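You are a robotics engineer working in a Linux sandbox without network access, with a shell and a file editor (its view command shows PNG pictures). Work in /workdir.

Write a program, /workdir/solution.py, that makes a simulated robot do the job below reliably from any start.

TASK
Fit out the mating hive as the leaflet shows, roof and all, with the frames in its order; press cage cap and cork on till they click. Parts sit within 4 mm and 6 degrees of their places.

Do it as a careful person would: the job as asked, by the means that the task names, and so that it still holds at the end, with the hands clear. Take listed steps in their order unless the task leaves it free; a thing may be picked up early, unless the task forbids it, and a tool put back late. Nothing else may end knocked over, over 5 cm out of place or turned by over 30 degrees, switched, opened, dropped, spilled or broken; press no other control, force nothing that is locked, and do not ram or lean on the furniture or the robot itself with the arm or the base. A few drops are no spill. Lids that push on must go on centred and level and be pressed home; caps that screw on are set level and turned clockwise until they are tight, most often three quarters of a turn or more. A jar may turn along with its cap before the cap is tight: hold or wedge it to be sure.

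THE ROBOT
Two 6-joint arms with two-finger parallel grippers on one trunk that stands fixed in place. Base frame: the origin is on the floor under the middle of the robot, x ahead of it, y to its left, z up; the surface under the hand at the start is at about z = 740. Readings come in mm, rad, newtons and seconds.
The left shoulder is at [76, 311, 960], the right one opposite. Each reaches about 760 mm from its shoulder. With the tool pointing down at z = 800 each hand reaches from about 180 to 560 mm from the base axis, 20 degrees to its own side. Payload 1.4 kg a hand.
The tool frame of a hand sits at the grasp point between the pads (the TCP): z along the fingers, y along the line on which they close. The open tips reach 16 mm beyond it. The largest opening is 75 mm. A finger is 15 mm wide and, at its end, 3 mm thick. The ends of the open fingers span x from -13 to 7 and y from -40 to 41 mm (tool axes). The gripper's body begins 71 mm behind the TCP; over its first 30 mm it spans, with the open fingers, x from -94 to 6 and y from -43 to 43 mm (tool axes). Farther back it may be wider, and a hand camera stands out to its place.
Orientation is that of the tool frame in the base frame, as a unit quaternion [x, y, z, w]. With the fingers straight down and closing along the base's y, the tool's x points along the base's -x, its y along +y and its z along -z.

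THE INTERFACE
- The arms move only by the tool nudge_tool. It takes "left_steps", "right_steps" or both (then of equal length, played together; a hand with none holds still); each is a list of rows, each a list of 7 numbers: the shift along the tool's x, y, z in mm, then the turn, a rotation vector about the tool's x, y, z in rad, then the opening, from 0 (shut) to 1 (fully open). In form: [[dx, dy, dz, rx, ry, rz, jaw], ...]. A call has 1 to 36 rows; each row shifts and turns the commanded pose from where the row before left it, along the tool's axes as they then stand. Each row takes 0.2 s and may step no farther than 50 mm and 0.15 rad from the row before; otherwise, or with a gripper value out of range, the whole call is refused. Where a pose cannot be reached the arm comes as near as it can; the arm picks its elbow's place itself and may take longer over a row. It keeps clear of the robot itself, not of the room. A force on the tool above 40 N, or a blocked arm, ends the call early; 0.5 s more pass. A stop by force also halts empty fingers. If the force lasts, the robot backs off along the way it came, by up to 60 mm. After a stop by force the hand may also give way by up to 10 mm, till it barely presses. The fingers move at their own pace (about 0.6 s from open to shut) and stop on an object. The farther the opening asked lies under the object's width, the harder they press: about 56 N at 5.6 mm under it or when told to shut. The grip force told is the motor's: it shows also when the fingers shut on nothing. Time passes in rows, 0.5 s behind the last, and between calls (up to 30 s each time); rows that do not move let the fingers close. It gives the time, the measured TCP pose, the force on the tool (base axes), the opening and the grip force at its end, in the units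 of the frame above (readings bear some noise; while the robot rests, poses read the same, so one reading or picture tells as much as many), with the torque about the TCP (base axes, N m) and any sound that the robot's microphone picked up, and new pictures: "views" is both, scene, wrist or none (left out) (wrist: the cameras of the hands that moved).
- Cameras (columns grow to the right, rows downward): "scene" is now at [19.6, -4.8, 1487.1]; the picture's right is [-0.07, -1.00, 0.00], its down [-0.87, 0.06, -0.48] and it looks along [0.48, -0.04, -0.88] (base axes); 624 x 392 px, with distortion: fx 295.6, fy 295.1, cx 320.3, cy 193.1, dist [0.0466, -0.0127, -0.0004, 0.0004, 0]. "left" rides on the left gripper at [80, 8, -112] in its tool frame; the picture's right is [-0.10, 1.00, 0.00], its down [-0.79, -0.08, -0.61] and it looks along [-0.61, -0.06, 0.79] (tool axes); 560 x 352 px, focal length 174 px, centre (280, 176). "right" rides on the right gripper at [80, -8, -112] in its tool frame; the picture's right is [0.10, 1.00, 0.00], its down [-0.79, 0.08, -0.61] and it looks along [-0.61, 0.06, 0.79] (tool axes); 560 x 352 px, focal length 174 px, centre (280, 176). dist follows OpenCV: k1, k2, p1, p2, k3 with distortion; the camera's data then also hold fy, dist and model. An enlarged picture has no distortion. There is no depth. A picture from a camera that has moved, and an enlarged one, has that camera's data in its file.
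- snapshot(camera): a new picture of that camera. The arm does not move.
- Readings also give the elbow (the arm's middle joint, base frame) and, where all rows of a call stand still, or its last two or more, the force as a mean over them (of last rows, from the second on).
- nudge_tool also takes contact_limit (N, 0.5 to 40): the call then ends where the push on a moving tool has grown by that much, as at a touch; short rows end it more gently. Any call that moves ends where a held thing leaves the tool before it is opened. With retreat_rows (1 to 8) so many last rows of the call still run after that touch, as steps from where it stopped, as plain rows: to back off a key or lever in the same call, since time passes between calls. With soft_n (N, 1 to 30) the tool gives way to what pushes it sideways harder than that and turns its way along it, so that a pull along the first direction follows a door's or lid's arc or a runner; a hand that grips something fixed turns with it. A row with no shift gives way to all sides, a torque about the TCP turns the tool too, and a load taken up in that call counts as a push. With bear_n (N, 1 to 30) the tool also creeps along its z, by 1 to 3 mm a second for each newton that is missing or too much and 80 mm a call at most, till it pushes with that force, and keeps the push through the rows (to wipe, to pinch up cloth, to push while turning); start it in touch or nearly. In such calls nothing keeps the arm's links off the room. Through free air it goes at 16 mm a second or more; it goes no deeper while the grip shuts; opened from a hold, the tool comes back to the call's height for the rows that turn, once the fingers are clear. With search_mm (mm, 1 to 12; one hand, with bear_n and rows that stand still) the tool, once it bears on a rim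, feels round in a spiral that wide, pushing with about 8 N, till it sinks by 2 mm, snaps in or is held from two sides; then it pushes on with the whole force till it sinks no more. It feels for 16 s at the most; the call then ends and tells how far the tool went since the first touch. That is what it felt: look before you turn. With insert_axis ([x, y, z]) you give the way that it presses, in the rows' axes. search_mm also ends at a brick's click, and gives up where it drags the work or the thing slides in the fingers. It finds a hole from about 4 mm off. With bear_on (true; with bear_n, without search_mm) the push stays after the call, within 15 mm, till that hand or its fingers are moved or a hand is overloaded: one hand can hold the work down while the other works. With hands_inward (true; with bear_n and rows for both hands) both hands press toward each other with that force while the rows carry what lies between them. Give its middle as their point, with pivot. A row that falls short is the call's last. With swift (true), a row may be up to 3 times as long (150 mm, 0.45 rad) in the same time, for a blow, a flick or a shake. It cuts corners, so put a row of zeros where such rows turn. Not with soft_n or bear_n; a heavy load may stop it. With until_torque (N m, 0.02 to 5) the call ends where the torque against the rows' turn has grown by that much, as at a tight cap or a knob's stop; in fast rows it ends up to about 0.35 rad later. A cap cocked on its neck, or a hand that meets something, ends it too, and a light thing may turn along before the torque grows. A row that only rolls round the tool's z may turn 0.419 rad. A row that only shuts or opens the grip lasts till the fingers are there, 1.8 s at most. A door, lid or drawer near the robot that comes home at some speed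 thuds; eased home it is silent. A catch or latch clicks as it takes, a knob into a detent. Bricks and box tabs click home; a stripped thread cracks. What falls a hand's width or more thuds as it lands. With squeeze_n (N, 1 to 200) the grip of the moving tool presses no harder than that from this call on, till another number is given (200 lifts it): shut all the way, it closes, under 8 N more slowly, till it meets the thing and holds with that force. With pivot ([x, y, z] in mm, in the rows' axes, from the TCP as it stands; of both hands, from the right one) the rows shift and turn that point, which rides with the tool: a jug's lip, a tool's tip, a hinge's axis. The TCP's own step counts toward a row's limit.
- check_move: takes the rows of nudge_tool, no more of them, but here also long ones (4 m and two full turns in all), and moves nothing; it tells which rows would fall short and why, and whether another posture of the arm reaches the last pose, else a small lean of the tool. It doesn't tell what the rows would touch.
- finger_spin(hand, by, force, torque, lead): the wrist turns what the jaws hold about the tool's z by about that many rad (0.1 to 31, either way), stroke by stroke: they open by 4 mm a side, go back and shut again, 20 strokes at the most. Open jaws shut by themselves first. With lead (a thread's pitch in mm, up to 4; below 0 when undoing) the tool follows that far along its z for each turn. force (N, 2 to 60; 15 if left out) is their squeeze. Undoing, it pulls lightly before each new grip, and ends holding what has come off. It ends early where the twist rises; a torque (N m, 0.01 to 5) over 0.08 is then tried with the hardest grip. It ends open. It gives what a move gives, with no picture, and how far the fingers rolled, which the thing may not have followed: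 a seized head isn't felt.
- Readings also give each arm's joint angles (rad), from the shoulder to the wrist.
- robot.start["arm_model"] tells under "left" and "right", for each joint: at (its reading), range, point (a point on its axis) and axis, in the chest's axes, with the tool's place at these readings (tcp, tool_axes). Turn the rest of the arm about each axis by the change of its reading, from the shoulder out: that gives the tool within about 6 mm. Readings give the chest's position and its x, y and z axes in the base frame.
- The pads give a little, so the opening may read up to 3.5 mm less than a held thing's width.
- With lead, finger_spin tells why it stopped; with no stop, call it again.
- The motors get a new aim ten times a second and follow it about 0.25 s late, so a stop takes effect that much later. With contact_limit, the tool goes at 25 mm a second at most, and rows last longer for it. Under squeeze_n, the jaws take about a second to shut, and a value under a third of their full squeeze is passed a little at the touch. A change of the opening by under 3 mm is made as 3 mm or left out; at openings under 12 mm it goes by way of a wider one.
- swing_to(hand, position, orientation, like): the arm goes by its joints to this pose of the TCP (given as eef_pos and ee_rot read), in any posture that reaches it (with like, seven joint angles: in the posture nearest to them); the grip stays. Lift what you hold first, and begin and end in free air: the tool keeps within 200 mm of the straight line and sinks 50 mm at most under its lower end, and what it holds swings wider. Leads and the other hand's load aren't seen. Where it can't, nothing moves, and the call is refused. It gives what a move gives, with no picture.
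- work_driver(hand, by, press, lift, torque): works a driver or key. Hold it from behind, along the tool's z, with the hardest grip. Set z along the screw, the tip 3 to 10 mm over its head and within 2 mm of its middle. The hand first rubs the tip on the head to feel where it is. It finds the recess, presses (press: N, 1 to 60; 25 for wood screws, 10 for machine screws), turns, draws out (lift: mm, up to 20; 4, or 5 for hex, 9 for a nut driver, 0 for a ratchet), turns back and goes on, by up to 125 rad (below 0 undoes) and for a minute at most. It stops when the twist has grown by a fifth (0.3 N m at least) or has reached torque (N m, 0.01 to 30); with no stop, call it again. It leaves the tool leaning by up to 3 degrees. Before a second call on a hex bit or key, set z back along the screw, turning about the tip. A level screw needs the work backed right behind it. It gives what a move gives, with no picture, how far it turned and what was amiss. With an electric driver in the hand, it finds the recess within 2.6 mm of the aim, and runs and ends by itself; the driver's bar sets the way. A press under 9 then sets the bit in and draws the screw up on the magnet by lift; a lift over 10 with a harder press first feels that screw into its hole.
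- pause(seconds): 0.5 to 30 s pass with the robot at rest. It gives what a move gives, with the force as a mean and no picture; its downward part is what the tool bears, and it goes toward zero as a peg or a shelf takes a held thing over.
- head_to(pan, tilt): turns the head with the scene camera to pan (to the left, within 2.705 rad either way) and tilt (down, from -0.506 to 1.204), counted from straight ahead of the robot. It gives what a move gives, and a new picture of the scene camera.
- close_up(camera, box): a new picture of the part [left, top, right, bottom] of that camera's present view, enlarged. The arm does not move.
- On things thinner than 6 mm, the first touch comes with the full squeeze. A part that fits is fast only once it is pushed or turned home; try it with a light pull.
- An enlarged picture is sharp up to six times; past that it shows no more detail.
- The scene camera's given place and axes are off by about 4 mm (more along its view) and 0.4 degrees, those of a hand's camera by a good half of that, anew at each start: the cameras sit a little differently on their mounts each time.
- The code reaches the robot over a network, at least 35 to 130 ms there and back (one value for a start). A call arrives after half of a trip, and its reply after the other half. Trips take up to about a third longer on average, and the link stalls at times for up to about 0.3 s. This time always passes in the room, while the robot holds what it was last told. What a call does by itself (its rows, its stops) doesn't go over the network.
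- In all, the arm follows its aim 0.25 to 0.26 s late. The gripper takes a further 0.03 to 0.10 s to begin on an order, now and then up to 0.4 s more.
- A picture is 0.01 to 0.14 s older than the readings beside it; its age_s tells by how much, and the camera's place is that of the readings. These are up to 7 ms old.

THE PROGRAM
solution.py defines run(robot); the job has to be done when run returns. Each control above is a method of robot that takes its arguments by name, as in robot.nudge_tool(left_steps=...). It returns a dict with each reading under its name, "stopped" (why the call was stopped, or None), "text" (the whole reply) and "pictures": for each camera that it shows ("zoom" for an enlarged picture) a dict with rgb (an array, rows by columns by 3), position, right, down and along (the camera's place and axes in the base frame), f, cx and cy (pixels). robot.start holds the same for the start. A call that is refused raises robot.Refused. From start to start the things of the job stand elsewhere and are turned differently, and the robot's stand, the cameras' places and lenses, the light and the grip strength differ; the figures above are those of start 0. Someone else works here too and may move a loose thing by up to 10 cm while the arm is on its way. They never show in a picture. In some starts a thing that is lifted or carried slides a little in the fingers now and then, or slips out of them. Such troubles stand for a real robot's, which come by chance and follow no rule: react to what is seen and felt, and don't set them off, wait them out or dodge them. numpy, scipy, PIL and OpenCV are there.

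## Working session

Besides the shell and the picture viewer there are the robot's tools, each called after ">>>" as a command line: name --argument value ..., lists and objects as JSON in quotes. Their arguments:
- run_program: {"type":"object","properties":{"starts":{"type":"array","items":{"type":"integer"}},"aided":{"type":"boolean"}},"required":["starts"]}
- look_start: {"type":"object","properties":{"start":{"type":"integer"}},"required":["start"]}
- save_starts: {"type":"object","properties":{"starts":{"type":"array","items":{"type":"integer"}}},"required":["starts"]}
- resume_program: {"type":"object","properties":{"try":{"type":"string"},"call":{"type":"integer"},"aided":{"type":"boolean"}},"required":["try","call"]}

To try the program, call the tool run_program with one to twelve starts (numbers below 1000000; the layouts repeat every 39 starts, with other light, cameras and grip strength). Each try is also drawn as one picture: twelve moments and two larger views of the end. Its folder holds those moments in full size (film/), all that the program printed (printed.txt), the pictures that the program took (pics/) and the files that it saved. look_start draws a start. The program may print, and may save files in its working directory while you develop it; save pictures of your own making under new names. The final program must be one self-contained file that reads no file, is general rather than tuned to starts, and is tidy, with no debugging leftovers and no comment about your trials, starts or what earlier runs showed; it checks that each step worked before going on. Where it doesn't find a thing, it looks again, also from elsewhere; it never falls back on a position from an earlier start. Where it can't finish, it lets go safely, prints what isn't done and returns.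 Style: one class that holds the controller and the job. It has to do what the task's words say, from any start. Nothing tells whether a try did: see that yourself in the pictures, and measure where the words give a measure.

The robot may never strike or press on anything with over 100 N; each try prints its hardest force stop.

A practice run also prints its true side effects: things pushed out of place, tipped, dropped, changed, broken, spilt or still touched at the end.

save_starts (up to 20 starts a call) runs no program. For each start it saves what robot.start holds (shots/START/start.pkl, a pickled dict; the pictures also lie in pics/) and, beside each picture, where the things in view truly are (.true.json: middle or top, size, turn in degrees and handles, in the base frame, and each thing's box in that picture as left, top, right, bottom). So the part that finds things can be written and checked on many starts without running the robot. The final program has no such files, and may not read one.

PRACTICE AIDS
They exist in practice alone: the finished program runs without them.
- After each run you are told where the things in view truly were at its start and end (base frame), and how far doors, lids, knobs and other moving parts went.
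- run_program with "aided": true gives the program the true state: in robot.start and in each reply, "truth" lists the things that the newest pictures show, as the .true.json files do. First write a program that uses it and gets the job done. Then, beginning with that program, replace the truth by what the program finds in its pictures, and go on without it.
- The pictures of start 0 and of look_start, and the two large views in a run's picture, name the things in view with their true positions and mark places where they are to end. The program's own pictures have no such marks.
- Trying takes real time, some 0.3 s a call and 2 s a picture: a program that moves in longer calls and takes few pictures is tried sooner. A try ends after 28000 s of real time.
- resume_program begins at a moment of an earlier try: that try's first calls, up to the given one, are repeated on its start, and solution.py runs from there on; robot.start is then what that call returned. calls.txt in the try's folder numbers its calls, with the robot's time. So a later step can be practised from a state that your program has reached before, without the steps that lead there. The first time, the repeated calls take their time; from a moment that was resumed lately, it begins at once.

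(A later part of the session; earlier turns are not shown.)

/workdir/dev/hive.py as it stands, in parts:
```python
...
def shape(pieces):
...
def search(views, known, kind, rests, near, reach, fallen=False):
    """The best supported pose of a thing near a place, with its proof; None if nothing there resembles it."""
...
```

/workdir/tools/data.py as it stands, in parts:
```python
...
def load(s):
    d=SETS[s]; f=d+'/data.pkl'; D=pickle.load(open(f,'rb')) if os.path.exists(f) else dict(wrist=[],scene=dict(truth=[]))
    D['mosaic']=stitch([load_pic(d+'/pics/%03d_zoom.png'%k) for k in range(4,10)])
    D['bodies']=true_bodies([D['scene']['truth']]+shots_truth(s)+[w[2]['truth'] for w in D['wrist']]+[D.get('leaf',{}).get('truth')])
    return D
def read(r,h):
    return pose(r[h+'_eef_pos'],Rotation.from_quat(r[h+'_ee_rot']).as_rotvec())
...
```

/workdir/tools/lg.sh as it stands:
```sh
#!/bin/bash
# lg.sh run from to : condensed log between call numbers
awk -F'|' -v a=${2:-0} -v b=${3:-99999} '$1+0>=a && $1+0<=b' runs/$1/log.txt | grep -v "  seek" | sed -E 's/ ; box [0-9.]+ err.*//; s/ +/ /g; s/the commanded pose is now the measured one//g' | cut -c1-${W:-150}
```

View /workdir/view/a.png

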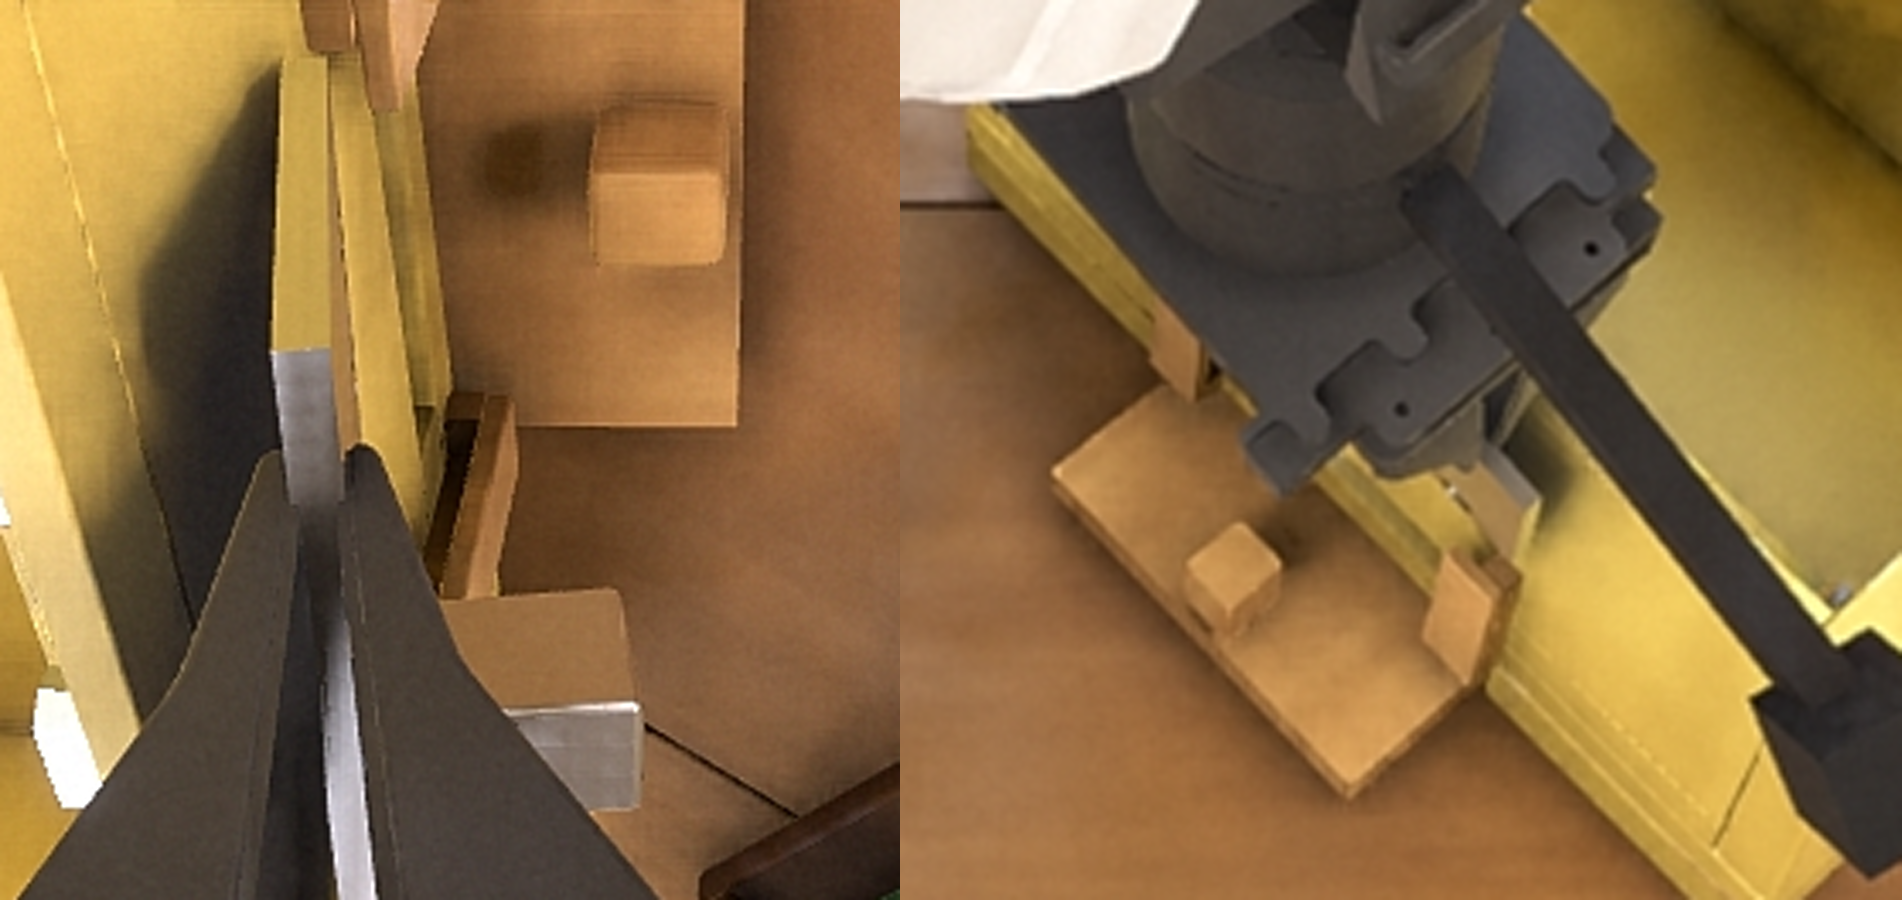

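```bash
cd /workdir; cat > tools/gs.py <<'EOF'
import glob,re
for f in sorted(glob.glob('/workdir/runs/03[2-8]_*/log.txt')):
    L=open(f).read().split('\n'); 
    for i,l in enumerate(L):
        if 'PINCH guard' in l:
            seg=[]
            for m in L[i+1:]:
                if 'PINCH' in m or 'SURVEY' in m: break
                seg.append(m)
            if any('STOP guard' in x for x in L[i-1:i]): continue
            feeds=[re.search(r'feed (\S+)',m).group(1) for m in seg if ' feed ' in m]
            res=[m.split(' ',1)[1][:75] for m in seg if 'RESULT' in m or 'TROUBLE' in m]
            print(f.split('/')[3],l.split()[0],l.split()[3],re.search(r'open (\[.*?\])',l).group(1),feeds,res[:2])
EOF
python3 tools/gs.py | cut -c1-210
```

```text
032_start78 277|786 left [30 13] ['5.1'] ['RESULT guard True [0.7 -1.2 0] [0 0 0.1]']
032_start81 237|465 left [38 38] ['4.4'] ['RESULT guard True [-0.4 -0.6 0] [0 0 -0.2]']
032_start91 180|390 left [30 13] ['7.5', '6.0'] ['RESULT guard True [0.3 -0.4 0] [0 0 0]']
032_start99 332|646 left [30 13] ['4.3'] ['RESULT guard True [-0.4 -1 0] [0 0 0]']
034_start121 290|666 left [30 13] ['5.5'] ['RESULT guard True [-0.6 -1 0] [0 0 0]']
034_start122 357|755 left [30 13] ['6.0'] ['RESULT guard True [-1.2 -0.3 0] [0 0 0.2]']
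034_start123 709|1650 left [30 13] ['5.7'] ['RESULT guard True [-0.2 -0.4 0] [0 0 0.2]']
034_start124 283|609 left [30 13] ['2.7'] ['RESULT guard True [0.5 -1.1 0] [0 0 -0.1]']
034_start132 226|524 left [38 38] ['4.5'] ['RESULT guard True [0.3 -1.7 0] [0 0 0.3]']
034_start133 492|1093 left [30 13] ['5.0'] ['RESULT guard True [0.2 -0.7 0] [0 0 0.1]']
035_start164 373|731 left [30 13] ['3.7'] ['RESULT guard True [0.5 -0.5 0] [0 0 -0.1]']
035_start166 378|1411 left [30 13] ['2.9'] ['RESULT guard True [0 -0.6 0] [0 0 0.1]']
035_start167 767|1594 left [38 38] ['12.3', '4.9'] ['RESULT guard True [0.2 -1.3 0] [0 0 0.3]']
035_start168 235|544 left [30 13] ['5.4'] ['RESULT guard True [-0.3 -0.5 0] [0 0 0.4]']
035_start173 193|438 left [30 13] ['4.1'] ['RESULT guard True [0.4 -0.5 0] [0 0 0.5]']
035_start174 420|776 right [30 13] ['5.1'] ['RESULT guard True [0.1 -1.2 0] [0 0 -0.2]']
035_start175 227|445 left [38 38] ['5.6'] ['RESULT guard True [0.8 -1.1 0] [0 0 -0.2]']
035_start178 328|570 left [38 38] ['5.2'] ['RESULT guard True [1 -1.4 0] [0 0 0.4]']
036_start183 271|519 left [30 13] ['3.4'] ['RESULT guard False [-1 -5.4 28.9] [14.1 6.1 0.5]']
036_start183 330|599 right [38 38] ['1.5'] ['RESULT guard True [1 -0.8 0] [0 0 0.5]']
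036_start185 289|513 left [38 38] ['5.1'] ['RESULT guard True [-0.7 -1.4 0] [0 0 0.3]']
036_start186 294|511 left [38 38] ['4.7'] ['RESULT guard True [-0.1 -1.2 0] [0 0 -0.6]']
036_start188 221|398 left [38 38] ['3.7'] ['RESULT guard True [-0.9 -0.7 0] [0 0 -0.6]']
036_start189 298|577 left [38 38] ['3.2'] ['RESULT guard True [-0.8 -0.8 0] [0 0 0]']
036_start190 611|1021 left [30 13] ['4.3'] ['RESULT guard True [-0.2 -0.5 0] [0 0 0]']
036_start192 416|790 left [30 13] ['4.2'] ['RESULT guard True [0 -1.1 0] [0 0 -0.1]']
036_start193 293|542 left [38 38] ['4.0'] ['RESULT guard True [0.8 -1.1 0] [0 0 0.5]']
037_start196 1109|2048 right [30 13] ['4.0'] ['RESULT guard True [-0.2 -0.4 0] [0 0 0.2]']
037_start200 440|829 left [30 13] ['5.5'] ['RESULT guard True [-0.2 -1.2 0] [0 0 0.1]']
037_start204 234|526 left [38 38] ['4.0'] ['RESULT guard True [-0.3 -1 0] [0 0 -0.4]']
037_start211 648|1233 left [30 13] ['7.0'] ['RESULT guard True [0.5 -0.5 0] [0 0 0]']
037_start222 354|637 left [30 13] ['6.4'] ['RESULT guard True [0.8 -1.1 0] [0 0 0.1]']
037_start228 282|552 left [38 38] [] ['TROUBLE the left arm was stopped in row 5 (left hand): the held thing left ']
037_start228 308|583 left [38 38] [] ['TROUBLE the left arm was stopped in row 5 (left hand): the held thing left ']
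037_start228 334|619 left [38 38] ['3.4'] ['RESULT guard True [-0.3 -1 0] [0 0 0.4]']
037_start231 303|594 left [30 13] ['4.9'] ['RESULT guard True [0.9 -0.8 0] [0 0 0.2]']
037_start233 436|787 left [30 13] ['5.1'] ['RESULT guard True [-0.1 -0.4 0] [0 0 0.2]']
038_start234 433|941 right [30 13] ['10.8', '11.6', '4.8'] ["TROUBLE the guard doesn't show at its place"]
038_start234 606|1260 right [38 38] ['3.7'] ['RESULT guard True [-0.3 -0.9 0] [0 0 0]']
038_start235 1601|3019 left [30 13] ['12.0', '5.2'] ['RESULT guard True [0.4 -0.6 0] [0 0 0.3]']
038_start236 523|1147 left [30 13] ['4.8'] ['RESULT guard True [-0.8 -1.2 0] [0 0 0]']
038_start237 272|524 left [38 38] ['4.5'] ['RESULT guard True [0.9 -1.5 0] [0 0 0.5]']
038_start238 406|824 left [30 13] ['3.0'] ['RESULT guard True [1.1 -0.4 0] [0 0 -0.2]']
038_start239 386|737 left [30 13] ['4.7'] ['RESULT guard True [-1.2 -0.6 0] [0 0 0.5]']
038_start240 803|1561 left [30 13] ['5.5'] ['RESULT guard True [-0.2 -0.6 0] [0 0 0.1]']
038_start241 275|553 left [30 13] ['4.4'] ['RESULT guard True [1.1 -0.5 0] [0 0 -0.2]']
038_start242 419|822 left [30 13] ['7.1'] ['RESULT guard True [-0.8 -0.6 0] [0 0 0]']
038_start243 198|440 left [30 13] ['3.8'] ['RESULT guard False [-1.8 -6.1 28.5] [13.3 6.1 0.6]']
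038_start243 250|505 right [38 38] ['35.4', '1.3'] ['RESULT guard True [-0.5 -0.4 0] [0 0 -1.2]']
038_start244 270|564 left [30 13] ['6.4'] ['RESULT guard True [0.2 -0.5 0] [0 0 0.1]']
038_start245 405|903 left [30 13] ['5.2'] ["TROUBLE the crown board isn't where it was"]
038_start245 453|978 left [30 13] ['5.4'] ['RESULT guard False [-0.7 -5.2 26.3] [13.6 0.1 0]']
038_start245 503|1049 right [38 38] ['1.3'] ['RESULT guard True [-0.5 -0.8 0] [0 0 0.6]']
```

```bash
cd /workdir; cp solution.py dev/solution_v15_clean.py; cat runs/039_start247/pics/418_zoom.json; cat runs/039_start247/pics/419_zoom.json; cat > solution.py <<'EOF'
def run(robot):
    print({k:v for k,v in robot.start.items() if k.startswith('left')})
    r=robot.close_up(camera='left',box=[190,90,370,203])
    for t in r['truth']: print(t)
    r=robot.close_up(camera='scene',box=[300,205,404,270])
    for t in r['truth']: print(t)
    r=robot.snapshot(camera='left')
EOF
tools/lg.sh 038_start234 433 540
```

```text
{"position": [244.2, -133.3, 972.5], "right": [-0.5302, 0.8293, -0.1764], "down": [0.5085, 0.4775, 0.7165], "along": [0.6784, 0.2903, -0.6749], "f": 557.4, "cx": 278.4, "cy": 195.2, "age_s": 0.103}{"position": [27.4, -0.1, 1495.3], "right": [-0.0013, -1.0, 0.0], "down": [-0.8137, 0.0011, -0.5813], "along": [0.5813, -0.0008, -0.8137], "f": 857.8, "cx": 143.2, "cy": 106.9, "age_s": 0.1}433|941 look r [-3.5 -1.6 0] 0.59 guard 0.57 err[5.4 -0.1 1.3] tilt 60/60
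433|941 PINCH guard right cost 12.3 open [30 13] tool [32 -2 61] z [9 0 -5] at [670 -243 746]
436|950 look r [1.5 6.4 6.3] 0.53 guard 0.69 err[3 -0.5 1.3] tilt 60/60
439|954 settle 6.4>2.7/2
440|954 look r [-0.3 0.8 1.4] 0.74 guard 0.74 err[4.4 -0.9 1.3] tilt 60/60
441|956 settle 2.2>1.0/1
444|960 settle 3.6>1.0/2
447|964 settle 2.6>0.8/1
448|965 opening 2.7
449|967 show
452|973 look r [3.6 -0.1 -1.8] grip[3 3 0 0 0 -1] 0.64 st0.66 guard 0.68 err[4.2 -0.8 0.9] tilt 28/28
455|976 look r [1.2 -1.2 -0.8] grip[-1 0 -2 0 1 0] 0.62 st0.30 guard 0.63 rel[-1.2 -0.6 2.3] tilt 14/14 TRUE[-1.5 -115.6 82.5] y-1
459|982 look r [2.9 0.5 0.5] grip[-1 0 0 0 0 0] 0.62 st0.17 guard 0.64 rel[-1 -0.2 1.8] tilt 17/16 TRUE[6 -87 68.5] y1
464|989 settle 6.0>2.3/5
466|989 look r [-1.4 -0.6 -1.5] grip[0 0 0 0 0 0] 0.64 st0.18 guard 0.66 rel[-1.1 -0.8 1.4] tilt 19/17 TRUE[-2 -86.6 65.5] y1
471|995 settle 4.0>3.4/5
473|995 look r [1.6 0.1 1.4] grip[0 0 0 0 -1 0] 0.63 st0.20 guard 0.65 rel[-1.5 -0.9 1.5] tilt 18/17 TRUE[2 -86.8 65.5] y2
478|1002 settle 2.3>2.4/5
485|1023 feed 10.8 [0 0.7 10.7 0.4 0.1 -0.2] [-7 -6 7]
491|1030 settle 8.3>1.4/4
493|1030 look r [-0.2 -0.4 -0.4] grip[0 0 -1 0 -1 0] 0.63 st0.18 guard 0.65 rel[-0.8 -0.6 0.9] tilt 19/17 TRUE[-2 -86.6 71.5] y1
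495|1033 settle 2.0>0.8/2
497|1033 look r [0.9 -0.4 -0.2] grip[-1 0 0 0 0 0] 0.64 st0.16 guard 0.65 rel[-0.8 -0.3 1.5] tilt 18/16 TRUE[1 -86.7 68.5] y1
501|1038 settle 2.2>0.8/4
503|1038 look r [-0.3 -0.1 -0.4] grip[1 0 0 0 -1 0] 0.63 st0.17 guard 0.64 rel[-0.4 -0.6 1.7] tilt 18/17 TRUE[-2 -86.6 69.5] y1
508|1045 settle 1.5>1.3/5
514|1064 feed 11.6 [1.5 1.8 11.4 0.4 -0.1 -0.2] [-8 -4 8]
521|1072 settle 7.7>2.4/5
523|1072 look r [0.2 -0.8 0.5] grip[0 0 0 0 0 0] 0.63 st0.18 guard 0.65 rel[-0.6 -0.6 0.9] tilt 18/17 TRUE[1 -86.7 68.5] y1
528|1078 settle 3.2>3.8/5
530|1078 look r [0.8 -0.5 -0.9] grip[0 0 0 0 0 0] 0.64 st0.19 guard 0.65 rel[-0.7 -0.9 1.2] tilt 18/16 TRUE[4 -86.9 65.5] y2
535|1085 settle 4.8>3.2/5
537|1085 look r [0.4 -1.3 -0.9] grip[0 0 0 0 0 0] 0.63 st0.20 guard 0.66 rel[-0.6 -0.1 1.3] tilt 17/16 TRUE[2 -87.8 64.5] y3
```

>>> resume_program --try "039_start247" --call 388 --aided true

```text
start 247: the program ran to its end; ended at 724 s after 3 calls; force stops 0; side effects: mh guard is still touched; picture: runs/040_start247/film.png
truly, at the start (base frame, mm): hive box middle [441.0, -139.0, 807.0], turned -89.0 degrees; landing board middle [645.0, -6.0, 753.0], turned -58.0 degrees; mouse guard middle [533.0, 321.0, 745.0], turned 85.0 degrees; foundation frame middle [411.0, 220.0, 797.0], turned -93.0 degrees; brood frame middle [407.0, 141.0, 797.0], turned -93.0 degrees; brood frame middle [413.0, 260.0, 797.0], turned -93.0 degrees; honey frame middle [409.0, 181.0, 797.0], turned -93.0 degrees; frame feeder middle [405.0, 86.0, 797.0], turned -93.0 degrees; feeder float middle [307.0, -281.0, 782.0], turned 170.0 degrees; crown board middle [377.0, -499.0, 755.0], turned -85.0 degrees; queen cage middle [684.0, 184.0, 776.0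], turned -144.0 degrees; hive roof middle [589.0, -441.0, 773.0], turned -93.0 degrees; cage cap middle [395.0, -334.0, 746.0], turned 27.0 degrees; feed cork middle [307.0, -56.0, 752.0], turned 55.0 degrees; frame rack middle [409.0, 171.0, 787.0], turned -93.0 degrees; parts block middle [600.0, 210.0, 752.0], turned -90.0 degrees
truly, at the end (base frame, mm): hive box middle [418.0, -149.0, 807.0], turned -140.0 degrees; landing board middle [369.0, -92.0, 759.0], turned -140.0 degrees; mouse guard middle [348.0, -83.0, 826.0], turned -143.0 degrees; foundation frame middle [411.0, 219.0, 797.0], turned -93.0 degrees; brood frame middle [407.0, 139.0, 797.0], turned -93.0 degrees; brood frame middle [413.0, 259.0, 797.0], turned -93.0 degrees; honey frame middle [409.0, 179.0, 797.0], turned -93.0 degrees; frame feeder middle [404.0, 85.0, 797.0], turned -93.0 degrees; feeder float middle [303.0, -284.0, 782.0], turned 171.0 degrees; crown board middle [377.0, -499.0, 755.0], turned -85.0 degrees; queen cage middle [684.0, 184.0, 776.0], turned -144.0 degrees; hive roof middle [589.0, -441.0, 773.0], turned -93.0 degrees; cage cap middle [395.0, -334.0, 746.0], turned 27.0 degrees; frame rack middle [409.0, 168.0, 787.0], turned -93.0 degrees; parts block middle [600.0, 210.0, 752.0], turned -90.0 degrees
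8.0, 787.0], 'size': [250.0, 148.0, 94.0], 'yaw': -93.0, 'tilt': 0, 'foot_top_z': [740.0, 834.0]}
{'name': 'parts block', 'centre': [600.0, 210.0, 752.0], 'size': [100.0, 90.0, 24.0], 'yaw': -90.0, 'tilt': 0, 'foot_top_z': [740.0, 764.0]}
{'name': 'hive box', 'centre': [418.0, -149.0, 807.0], 'size': [238.0, 169.0, 135.0], 'yaw': -140.0, 'tilt': 0, 'foot_top_z': [740.0, 875.0]}
{'name': 'landing board', 'centre': [369.0, -92.0, 759.0], 'size': [90.0, 79.0, 26.0], 'yaw': -140.0, 'tilt': 2, 'foot_top_z': [745.0, 773.0]}
{'name': 'mouse guard', 'centre': [348.0, -83.0, 826.0], 'size': [80.0, 26.0, 56.0], 'yaw': -143.0, 'tilt': 14, 'foot_top_z': [795.0, 858.0]}
{'name': 'foundation frame', 'centre': [411.0, 219.0, 797.0], 'size': [19.0, 146.0, 94.0], 'yaw': -93.0, 'tilt': 0, 'foot_top_z': [750.0, 844.0]}
{'name': 'brood frame', 'centre': [407.0, 139.0, 797.0], 'size': [19.0, 146.0, 94.0], 'yaw': -93.0, 'tilt': 0, 'foot_top_z': [750.0, 844.0]}
{'name': 'brood frame', 'centre': [413.0, 259.0, 797.0], 'size': [19.0, 146.0, 94.0], 'yaw': -93.0, 'tilt': 0, 'foot_top_z': [750.0, 844.0]}
{'name': 'honey frame', 'centre': [409.0, 179.0, 797.0], 'size': [19.0, 146.0, 94.0], 'yaw': -93.0, 'tilt': 0, 'foot_top_z': [750.0, 844.0]}
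{'name': 'frame feeder', 'centre': [404.0, 85.0, 797.0], 'size': [46.0, 146.0, 94.0], 'yaw': -93.0, 'tilt': 0, 'foot_top_z': [750.0, 844.0]}
{'name': 'feeder float', 'centre': [303.0, -284.0, 782.0], 'size': [34.0, 104.0, 84.0], 'yaw': 171.0, 'tilt': 0, 'foot_top_z': [740.0, 824.0]}
{'name': 'crown board', 'centre': [377.0, -499.0, 755.0], 'size': [238.0, 160.0, 30.0], 'yaw': -85.0, 'tilt': 0, 'foot_top_z': [740.0, 770.0]}
{'name': 'queen cage', 'centre': [684.0, 184.0, 776.0], 'size': [18.0, 40.0, 73.0], 'yaw': -144.0, 'tilt': 0, 'foot_top_z': [740.0, 813.0]}
{'name': 'hive roof', 'centre': [589.0, -441.0, 773.0], 'size': [259.0, 181.0, 66.0], 'yaw': -93.0, 'tilt': 0, 'foot_top_z': [740.0, 806.0]}
{'name': 'cage cap', 'centre': [395.0, -334.0, 746.0], 'size': [19.0, 19.0, 12.0], 'yaw': 27.0, 'tilt': 0, 'foot_top_z': [740.0, 752.0]}
{'name': 'feed cork', 'centre': [509.0, -244.0, 752.0], 'size': [36.0, 35.0, 24.0], 'yaw': 34.0, 'tilt': 0, 'foot_top_z': [740.0, 764.0]}
{'name': 'frame rack', 'centre': [409.0, 168.0, 787.0], 'size': [250.0, 148.0, 94.0], 'yaw': -93.0, 'tilt': 0, 'foot_top_z': [740.0, 834.0]}
{'name': 'parts block', 'centre': [600.0, 210.0, 752.0], 'size': [100.0, 90.0, 24.0], 'yaw': -90.0, 'tilt': 0, 'foot_top_z': [740.0, 764.0]}
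```

```bash
cd /workdir; cp dev/solution_v15_clean.py solution.py; wc -l solution.py; ls runs/040_start247/pics; head -3 runs/040_start247/printed.txt | cut -c1-700; python3 - <<'EOF'
import cv2,numpy as np,glob
fs=sorted(glob.glob('/workdir/runs/040_start247/pics/*zoom.png'))[-2:]; print(fs)
f=lambda x: cv2.resize(x,(int(x.shape[1]*620/x.shape[0]),620),interpolation=cv2.INTER_CUBIC)
cv2.imwrite('/workdir/view/a.png',np.hstack([f(cv2.imread(x)) for x in fs]))
EOF
tools/lg.sh 038_start234 537 610
```

```text
3086 solution.py
424_zoom.json
424_zoom.png
425_zoom.json
425_zoom.png
426_left.json
426_left.png
{'left_eef_pos': [338.6, -91.6, 862.9], 'left_ee_rot': [-0.331, 0.939, -0.096, 0.019], 'left_contact_force': [-7.0, 6.6, 4.5], 'left_ft_torque': [0.13, 0.01, 0.16], 'left_opening': 3.0, 'left_finger_force': 56.1, 'left_joint angles': [0.848, 0.702, 0.0, 1.368, 0.88, 1.534, 1.531], 'left_elbow': [186.1, 157.0, 1161.8], "left joints allow a turn about the tool's z of": [3.665, -0.524]}
{'name': 'hive box', 'centre': [418.0, -149.0, 807.0], 'size': [238.0, 169.0, 135.0], 'yaw': -140.0, 'tilt': 0, 'foot_top_z': [740.0, 875.0]}
{'name': 'landing board', 'centre': [369.0, -92.0, 759.0], 'size': [90.0, 79.0, 26.0], 'yaw': -140.0, 'tilt': 2, 'foot_top_z': [745.0, 773.0]}
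['/workdir/runs/040_start247/pics/424_zoom.png', '/workdir/runs/040_start247/pics/425_zoom.png']
537|1085 look r [0.4 -1.3 -0.9] grip[0 0 0 0 0 0] 0.63 st0.20 guard 0.66 rel[-0.6 -0.1 1.3] tilt 17/16 TRUE[2 -87.8 64.5] y3
542|1092 settle 4.8>3.6/5
549|1112 feed 4.8 [1.6 -0.8 4.8 0.2 0.7 -0.4] [-7 -6 10]
554|1116 look r [-4.1 2.5 -3.7] 0.46 guard 0.18 err[3.8 123.4 41] tilt 90/0
556|1121 look r [-2.3 -4 -6.1] 0.34 
558|1121 look r [0 -1.1 -0.1] 0.40 guard 0.14 err[4.1 123.6 41] tilt 90/0
558|1121 TROUBLE the guard doesn't show at its place
563|1133 SURVEY
572|1151 look r [9.1 -7 -4.1] 0.54 
575|1185 look r [-3.2 3.5 -4.8] 0.54 
576|1185 STOP guard [530 -132 740]
576|1185 PINCH guard right cost 1.5 open [38 38] tool [0 -27 48] z [0 -1 -10] at [400 -169 753]
578|1220 look r [3.3 -7 0.8] 0.65 guard 0.80 err[4.8 1 0.1] tilt 90/90
580|1223 settle 2.7>2.0/1
581|1223 look r [0.2 -0.4 -1.1] 0.82 guard 0.82 err[4.1 1.7 0.1] tilt 90/90
584|1226 settle 2.6>0.5/3
587|1230 settle 3.8>1.4/2
590|1234 settle 2.0>1.5/1
591|1235 opening 10.9
595|1247 look r [4 6.4 5.9] grip[-1 0 3 0 1 0] 0.64 guard 0.78 err[2.4 -0.2 2.5] tilt 90/91
596|1248 settle 14.2>2.1/1
602|1255 feed 2.9 [-0.6 0.1 2.9 0.2 -0.3 0.2] [-7 -2 4]
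606|1260 look r [-0.6 4.2 -0.8] 0.66 guard 0.75 err[3 -0.7 0] tilt 90/90
606|1260 PINCH guard right cost 5.5 open [38 38] tool [0 -24 54] z [0 7 -7] at [529 -157 753]
608|1267 look r [1.2 3.4 2.4] 0.55 guard 0.65 err[3.4 0.2 0] tilt 90/90
610|1270 settle 3.4>1.5/1
```

View /workdir/view/a.png

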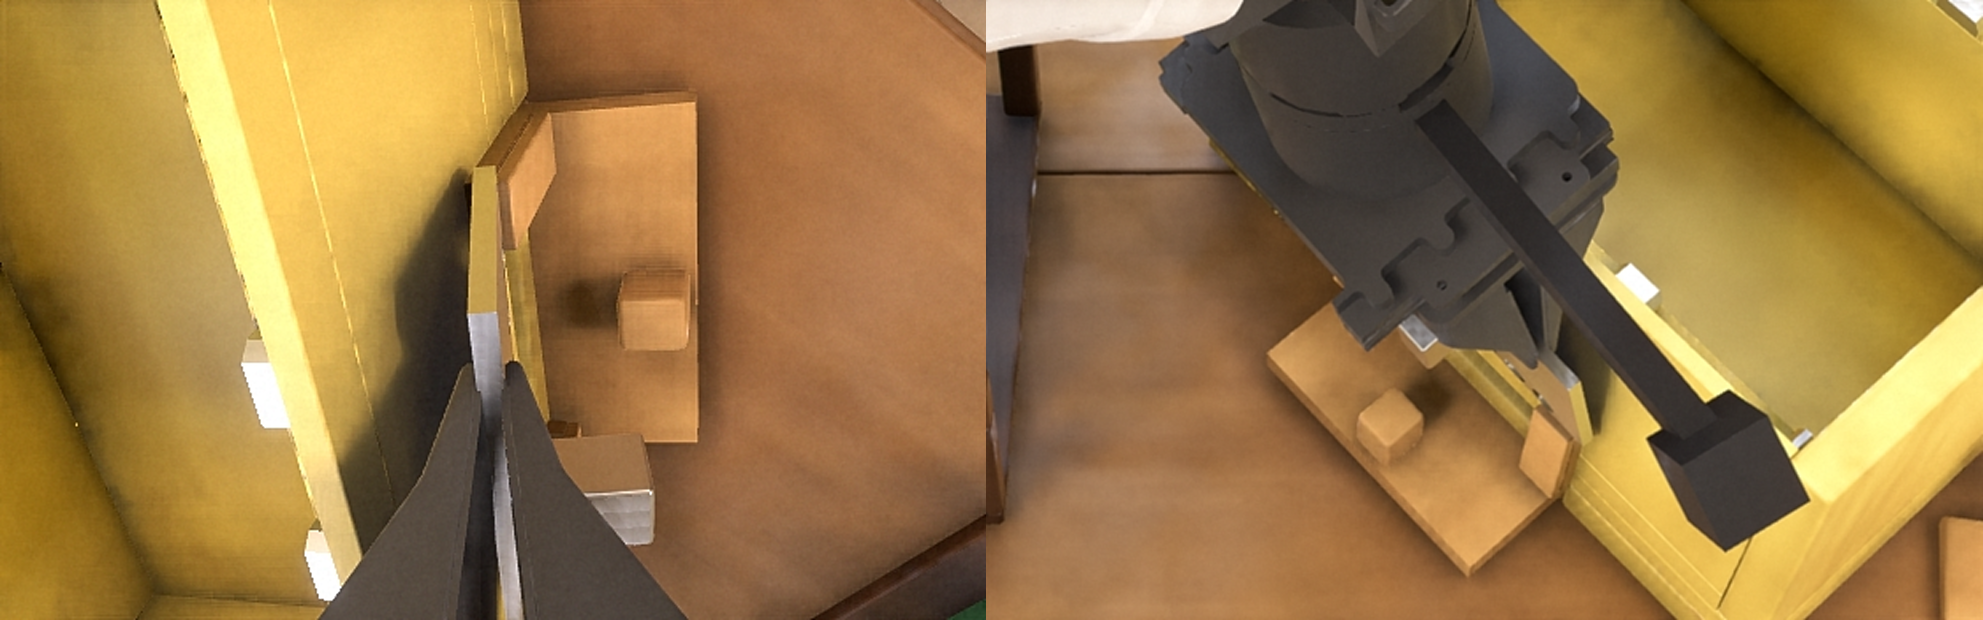

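```bash
cd /workdir; cat > /tmp/w.py <<'EOF'
import cv2,numpy as np,json
def warp(p):
    im=cv2.imread(p+'.png'); j=json.load(open(p+'.json')); F=900; s=F/j['f']
    M=np.array([[s,0,300-s*j['cx']],[0,s,330-s*j['cy']]])
    o=cv2.warpAffine(im,M,(520,640),flags=cv2.INTER_CUBIC); cv2.putText(o,p[-12:],(5,18),0,.6,(0,255,255),2)
    for y in range(0,640,80): cv2.line(o,(200,y),(215,y),(255,255,0),1)
    return o
R='runs/039_start247/pics/'
cv2.imwrite('view/a.png',np.hstack([warp(p) for p in [R+'396_left',R+'399_left',R+'404_zoom',R+'418_zoom','runs/040_start247/pics/424_zoom']])[:,:])
EOF
python3 /tmp/w.py; cat src/40_fit.py | sed -n 95,269p; cat tools/rp.py tools/lk.py | head -80
```

```text
def telling_edges(thing, bodies):
    """A body's edges; but not the rim of the box under the crown board, for it would be taken for that board's edge."""
    edges, top = thing.shape.edges, thing.at @ SEATS["crown board"]
    covered = thing.kind == "box" and any(
        other.kind == "crown board" and (np.abs((inverse(top) @ other.at)[:3, 3]) < (30, 30, 12)).all() for other in bodies)
    return edges[edges[:, :2, 2].min(1) < 120] if covered else edges


def outline(view, bodies, wanted, points_each=220):
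    """Points on those edges of the wanted bodies that should show, with what lies to both sides of each."""
    eye, points, tangents, owners = view.at[:3, 3], [], [], []
    for number, thing in enumerate(bodies):
        if not among(thing, wanted):
            continue
        edges = telling_edges(thing, bodies)
        facing = np.einsum("ek,efk->ef", carry(inverse(thing.at), eye) - edges[:, 0], edges[:, 2:]) > 0
        sharp = (edges[:, 2] * edges[:, 3]).sum(1) < 0.7
        ends = carry(thing.at, edges[(facing.sum(1) == 1) | (facing.all(1) & sharp), :2])
        lengths = np.linalg.norm(np.diff(project(view, ends)[0], axis=1)[:, 0], axis=1).clip(0, 900)
        step = np.clip(lengths.sum() / points_each / 2, 2.5, 14)
        marks, bounds = np.arange(step / 2, lengths.sum(), step), np.cumsum(lengths)
        edge = np.searchsorted(bounds, marks)
        tangent = ends[edge, 1] - ends[edge, 0]
        points.append(ends[edge, 1] - tangent * ((bounds[edge] - marks) / lengths[edge])[:, None])
        tangents.append(tangent)
        owners.append(np.full(len(edge), number))
    keep = in_sight(view, np.concatenate(points)) & ~in_the_dark(np.concatenate(points), bodies)
    points, tangents, owners = (np.concatenate(rows)[keep] for rows in (points, tangents, owners))
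    across = unit(np.cross(points - eye, tangents))
    rays = unit(np.r_[points - 0.06 * across, points + 0.06 * across] - eye)
    far, who, paint, normal = (v.reshape(2, len(points), *v.shape[1:]) for v in cast(eye, rays, bodies))
    keep = ((np.abs(far.min(0) - np.linalg.norm(points - eye, axis=1)) < 1) & (who == owners).any(0)
            & (((normal[0] * normal[1]).sum(1) < 0.85) | (paint[0] != paint[1]) | (np.abs(far[0] - far[1]) > 2)))
    points, across = points[keep], across[keep]
    pixels, depth = project(view, points)
    flat = across @ view.at[:3, :2]
    push = across * (view.f / depth / np.linalg.norm(flat, axis=1))[:, None]
    return Record(points=points, tangents=unit(tangents[keep]), owner=owners[keep], pixels=pixels, across=unit(flat),
                  scale=view.f / depth, slopes=np.c_[push, np.cross(points, push)], paint=paint[:, keep],
                  normal=normal[:, keep], outward=np.diff(1.0 * (who != owners), axis=0)[0, keep])


def edge_weight(marks, before, after, strength):
    """How much a step in tone looks like the edge that the outline expects there."""
    wanted, spreads = tone_of(marks.paint, marks.normal)[:, :, None], PAINT_SPREADS[marks.paint][:, :, None]
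    step, seen = wanted[1] - wanted[0], (after - before) * [1, 3, 3]
    misfit = np.log1p((((np.array([before, after]) - wanted) / (spreads + 0.15 * np.abs(step))) ** 2).mean(-1)).sum(0)
    step = step * [1, 3, 3]
    alike = (seen * step).sum(-1) / (np.linalg.norm(seen, axis=-1) + 0.03) / (np.linalg.norm(step, axis=-1) + 0.15)
    return 1 / (1 + np.exp(4.1 - 8 * strength / (strength + 0.1) + 0.8 * misfit - 1.3 * alike))


def crossings(view, marks, reach):
    """For each outline point the likeliest edges across it within reach: offsets (px) and weights."""
    offsets = np.arange(-reach - 4, reach + 5)
    line = marks.pixels[:, None] + offsets[:, None] * marks.across[:, None]
    aside = marks.across[:, None, ::-1] * [-1.5, 1.5]
    colour = sum(sample(view.image, line + k * aside) for k in (-1, 0, 1)) / 3
    rise = (colour[:, 2:] - colour[:, :-2]) / (cv2.blur(colour, (5, 1))[:, 1:-1] + 8)
    strength = np.linalg.norm(rise @ TONES.T * [1, 1.5, 1.5], axis=2)
    left, middle, right = strength[:, 2:-4], strength[:, 3:-3], strength[:, 4:-2]
    tone = tones(colour) - view.table
    weight = edge_weight(marks, tone[:, 2:-6], tone[:, 6:-2], middle) * ((middle >= left) & (middle > right))
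    best = np.argsort(-weight, axis=1)[:, :3 + reach // 10]
    places = offsets[4:-4] + (0.5 * (left - right) / np.minimum(left - 2 * middle + right, -1e-6)).clip(-1, 1)
    return np.take_along_axis(places, best, 1), np.take_along_axis(weight, best, 1)


def agree(slopes, places, weights, blur, worth, start, guesses):
    """Refines guesses for the unknowns till the outline lies on edges; gives the best and its covariance."""
    def pull(values, width):
        return weights * np.exp(-0.5 * ((places - (values @ slopes.T)[..., None]) / width[:, None]) ** 2)

    def merit(values, width):
        return np.log(0.1 + pull(values, width).sum(-1)) @ worth - 0.5 * ((start + values) ** 2).sum(-1)

    spread = np.sqrt(np.mean(((guesses - guesses[0]) @ slopes.T) ** 2))
    wide = np.clip(spread / 4, 2, 7)
    values = guesses[np.argsort(-merit(guesses, np.hypot(blur, wide)))[:12]]
    values[-1] = guesses[0]
    for extra in wide * np.array([1, 0.85, 0.7, 0.55, 0.4, 0.3, 0.2, 0.1, 0, 0, 0]):
        width = np.hypot(blur, extra)
        pulls = pull(values, width)
        share = worth / width ** 2 / (0.1 + pulls.sum(-1))
        stiffness = (slopes.T * (share * pulls.sum(-1))[:, None]) @ slopes + np.eye(len(start))
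        values = np.linalg.solve(stiffness, (share * (pulls * places).sum(-1) @ slopes - start)[..., None])[..., 0]
    best = merit(values, blur).argmax()
    return values[best], np.linalg.inv(stiffness[best]), pull(values[best], 1.5 * blur).max(-1)


def fit(views, bodies, wanted, play, stages=(0, 1, 2)):
    """Moves bodies and cameras till the wanted bodies' outlines lie on the edges in the views.

    play lists what may move together, and by which twists (one standard deviation each); later stages search
    more narrowly. Each body may also look a little fatter or thinner than its shape. Gives the amounts of the
    twists, their covariance, and for each wanted body's name how well it is borne out (0 to 1) and by how many points.
    """
    numbers = [number for number, thing in enumerate(bodies) if among(thing, wanted)]
    count = sum(twists.shape[1] for _, twists in play) + len(numbers)
    movers, column = {}, 0
    for members, twists in play:
        for member in members:
            moves = movers.setdefault(id(member), (member, member.at, np.zeros((6, count))))[2]
            moves[:, column:column + twists.shape[1]] = twists
        column += twists.shape[1]

    def moves_of(member):
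        return movers[id(member)][2] if id(member) in movers else np.zeros((6, count))

    body_moves = np.array([moves_of(thing) for thing in bodies])
    amounts, covariance, dice = np.zeros(count), np.eye(count), np.random.default_rng(0)
    owners = support = np.zeros(0)
    for stage in stages if wanted else ():
        rows = []
        for view in views:
            marks = outline(view, bodies, wanted, 220 if stage else 110)
            if len(marks.points):
                slopes = np.einsum("nt,ntk->nk", marks.slopes, body_moves[marks.owner] - moves_of(view))
                slopes[:, column:] = (SWELLING * marks.outward * marks.scale)[:, None] * np.equal.outer(marks.owner, numbers)
                spread = np.percentile(np.linalg.norm(slopes, axis=1), 90)
                rows.append((view, marks, slopes, np.clip(2.2 * spread / 4 ** stage, 6, 70)))
        if not rows:
            break
        reach = int(max(row[3] for row in rows))
        places, weights = (np.concatenate(column) for column in zip(*[crossings(v, m, reach) for v, m, _, _ in rows]))
        slopes, owners = np.concatenate([row[2] for row in rows]), np.concatenate([row[1].owner for row in rows])
        places -= slopes[:, column:] @ amounts[column:, None]
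        blur = np.hypot(0.7, 0.4 * np.concatenate([row[1].scale for row in rows]))
        guesses = dice.normal(size=((700, 60, 12)[stage], count)) / 4 ** stage
        guesses[0] = 0
        step, covariance, support = agree(slopes.astype(np.float32), places.astype(np.float32), weights, blur,
                                          np.full(len(blur), 0.25), amounts, guesses.astype(np.float32))
        amounts = amounts + step
        for member, start, moves in movers.values():
            member.at = motion(moves @ amounts) @ start
    borne = {bodies[n].name: (support[owners == n].sum() / max((owners == n).sum(), 1), int((owners == n).sum()))
             for n in numbers}
    return Record(amounts=amounts, covariance=covariance, borne=borne)


def support(result, *things):
    """How well a fit bears some things out, or all of them."""
    shares, counts = np.reshape([result.borne[thing.name] for thing in things] or list(result.borne.values()), (-1, 2)).T
    return shares @ counts / (counts.sum() + 8)


def around(at, reach):
    return at[:3, 3] + reach * np.r_[np.eye(3), -np.eye(3)]


def box_around(view, points, least, most):
    """The part of a view to enlarge, within limits, so that it shows some points."""
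    pixels = project(view, points)[0].clip(0, view.size)
    half = view.size / 2 * np.clip((1.15 * np.ptp(pixels, axis=0) / view.size).max(), 1 / most, 1 / least)
    middle = ((pixels.min(0) + pixels.max(0)) / 2).clip(half, view.size - half)
    return np.r_[middle - half, middle + half].round().astype(int).tolist()


def stitch(pictures):
    """One picture from enlarged parts of the same view."""
    f = np.mean([p["f"] for p in pictures])
    low = np.min([-f / p["f"] * np.array([p["cx"], p["cy"]]) for p in pictures], axis=0)
    high = np.max([f / p["f"] * (np.array(p["rgb"].shape[1::-1]) - [p["cx"], p["cy"]]) for p in pictures], axis=0)
    size = tuple(int(v) for v in high - low)
    total, weights = np.zeros((*size[::-1], 3), np.float32), np.full((*size[::-1], 1), 1e-9, np.float32)
    for p in pictures:
        k = f / p["f"]
        warp = np.array([[k, 0, k * (0.5 - p["cx"]) - low[0] - 0.5], [0, k, k * (0.5 - p["cy"]) - low[1] - 0.5]])
        weight = cv2.warpAffine(np.ones(p["rgb"].shape[:2], np.float32), warp, size, borderValue=1e-6)[..., None]
        total += weight * cv2.warpAffine(p["rgb"], warp, size, flags=cv2.INTER_CUBIC, borderMode=cv2.BORDER_REPLICATE)
        weights += weight
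    return {**pictures[0], "rgb": total / weights, "f": f, "cx": -low[0], "cy": -low[1]}

"replay of recorded looks with the present code"
from lk import *
KIND={'hive box':'box','mouse guard':'guard','frame feeder':'feeder','feeder float':'float','queen cage':'cage','cage cap':'cap','feed cork':'cork','hive roof':'roof','frame rack':'rack'}
class Replay(HiveFitter):
    def __init__(s,run,L):
        super().__init__(Fake); S=L['pre']; s.things=things_of(S); s.ground,s.clicked,s.head=S['ground'],set(S['clicked']),S['head']
        for h,a in S['arms'].items(): vars(s.arms[h]).update({'jump':JUMP,**a,'lens':s.arms[h].lens,'held':a['held'] and s.things[a['held']]})
        s.pics=[pic_of(run,L['n']-len(L['views'])+1+k) for k in range(len(L['views']))]; s.L=L
    def order(s,control,camera,**k): p=s.pics[camera=='scene']; return {'pictures':{'zoom':p,camera:p}}
    def go(s,**k):
        L=s.L; T=s.things
        return s.look(s.arms[L['hand']],None,len(s.pics)>1,unsure=T.get(L['unsure']),loose=bool(L['loose']),guesses=L['guesses'])
def true_of(L,th):
    c=[t for t in L['truth'] or [] if KIND.get(t['name'],t['name'])==th.kind]
    return min(c,key=lambda t:np.linalg.norm(t['centre']-middle_of(th))) if c else None
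def rel_err(m,L,a,b):
    ta,tb=true_of(L,a),true_of(L,b)
    if ta and tb: return (middle_of(a)-ta['centre'])-(middle_of(b)-tb['centre']),np.arccos(a.at[2,2].clip(-1,1))/DEG-ta['tilt']
if __name__=='__main__':
    hive.SWELLING=float(os.environ.get('SW',hive.SWELLING)); kinds=sys.argv[1].split(','); E={}
    for run in sys.argv[2:]:
        for n,L in looks(run).items():
            held=L['hand'] and L['pre']['arms'][L['hand']]['held']
            if not held or not L['unsure'] or not any(k in held for k in kinds): continue
            m=Replay(run,L); r=m.go(); a,b=m.things[held],m.things[L['unsure']]; e=rel_err(m,L,a,b)
            if e is None: continue
            E.setdefault((run,a.kind),[]).append(np.r_[e[0],e[1],support(r,a),support(r,b)])
            if os.environ.get('V'): print(run,n,held,'st%.2f'%m.stereo(m.arms[L['hand']],tool_of(m.arms[L['hand']])) if len(m.pics)>1 else '-',e[0].round(1),'%.0f'%e[1],'%.2f %.2f'%(support(r,a),support(r,b)))
    for k,v in E.items():
        v=np.array(v); print(k,len(v),'mean',v[:,:4].mean(0).round(1),'rms xy %.1f z %.1f tilt %.1f'%(np.sqrt((v[:,:2]**2).sum(1).mean()),np.sqrt((v[:,2]**2).mean()),np.sqrt((v[:,3]**2).mean())),'sup',v[:,4:].mean(0).round(2))
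"lk.py k run:n,n ... : recorded looks with the fitted outlines (k = enlargement; negative = no outlines)"
from st import *
@cache
def pic_files(run):
    F=sorted((f for f in glob.glob(f'/workdir/runs/{run}/pics/*.png') if not os.path.basename(f).startswith('000')),key=lambda f:int(os.path.basename(f).split('_')[0]))
    N=[l[0] for l in data(run)['log'] if l[1] in('snapshot','close_up','head_to')]
    assert len(F)==len(N),(len(F),len(N)); return dict(zip(N,F))
def pic_of(run,n): return load_pic(pic_files(run)[n])
def looks(run):
    out={}
    for L in data(run)['looks']: out[L['n']]=L
    return out
def views_of(run,L):
    V=L['views']
    for k,v in enumerate(V):
        p=pic_of(run,L['n']-len(V)+1+k); v.image=view_of(p,v.at).image; v.raw=p['rgb']
    return V
def things_of(S): return {n:Record(**{**vars(body(k,at,n)),'base':b}) for n,(k,at,b) in S['things'].items()}
if __name__=='__main__':
    ims=[]; k=float(sys.argv[1])
    for a in sys.argv[2:]:
        run,ns=a.split(':'); LL=looks(run)
        for n in ns.split(','):
            L=LL[int(n)]
            for v in views_of(run,L): v.image=v.raw.astype(np.float32); ims.append(draw(v,list(things_of(L['post']).values()) if k>0 else [],k=abs(k)))
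    mont(ims,'/tmp/m.png',2)
```

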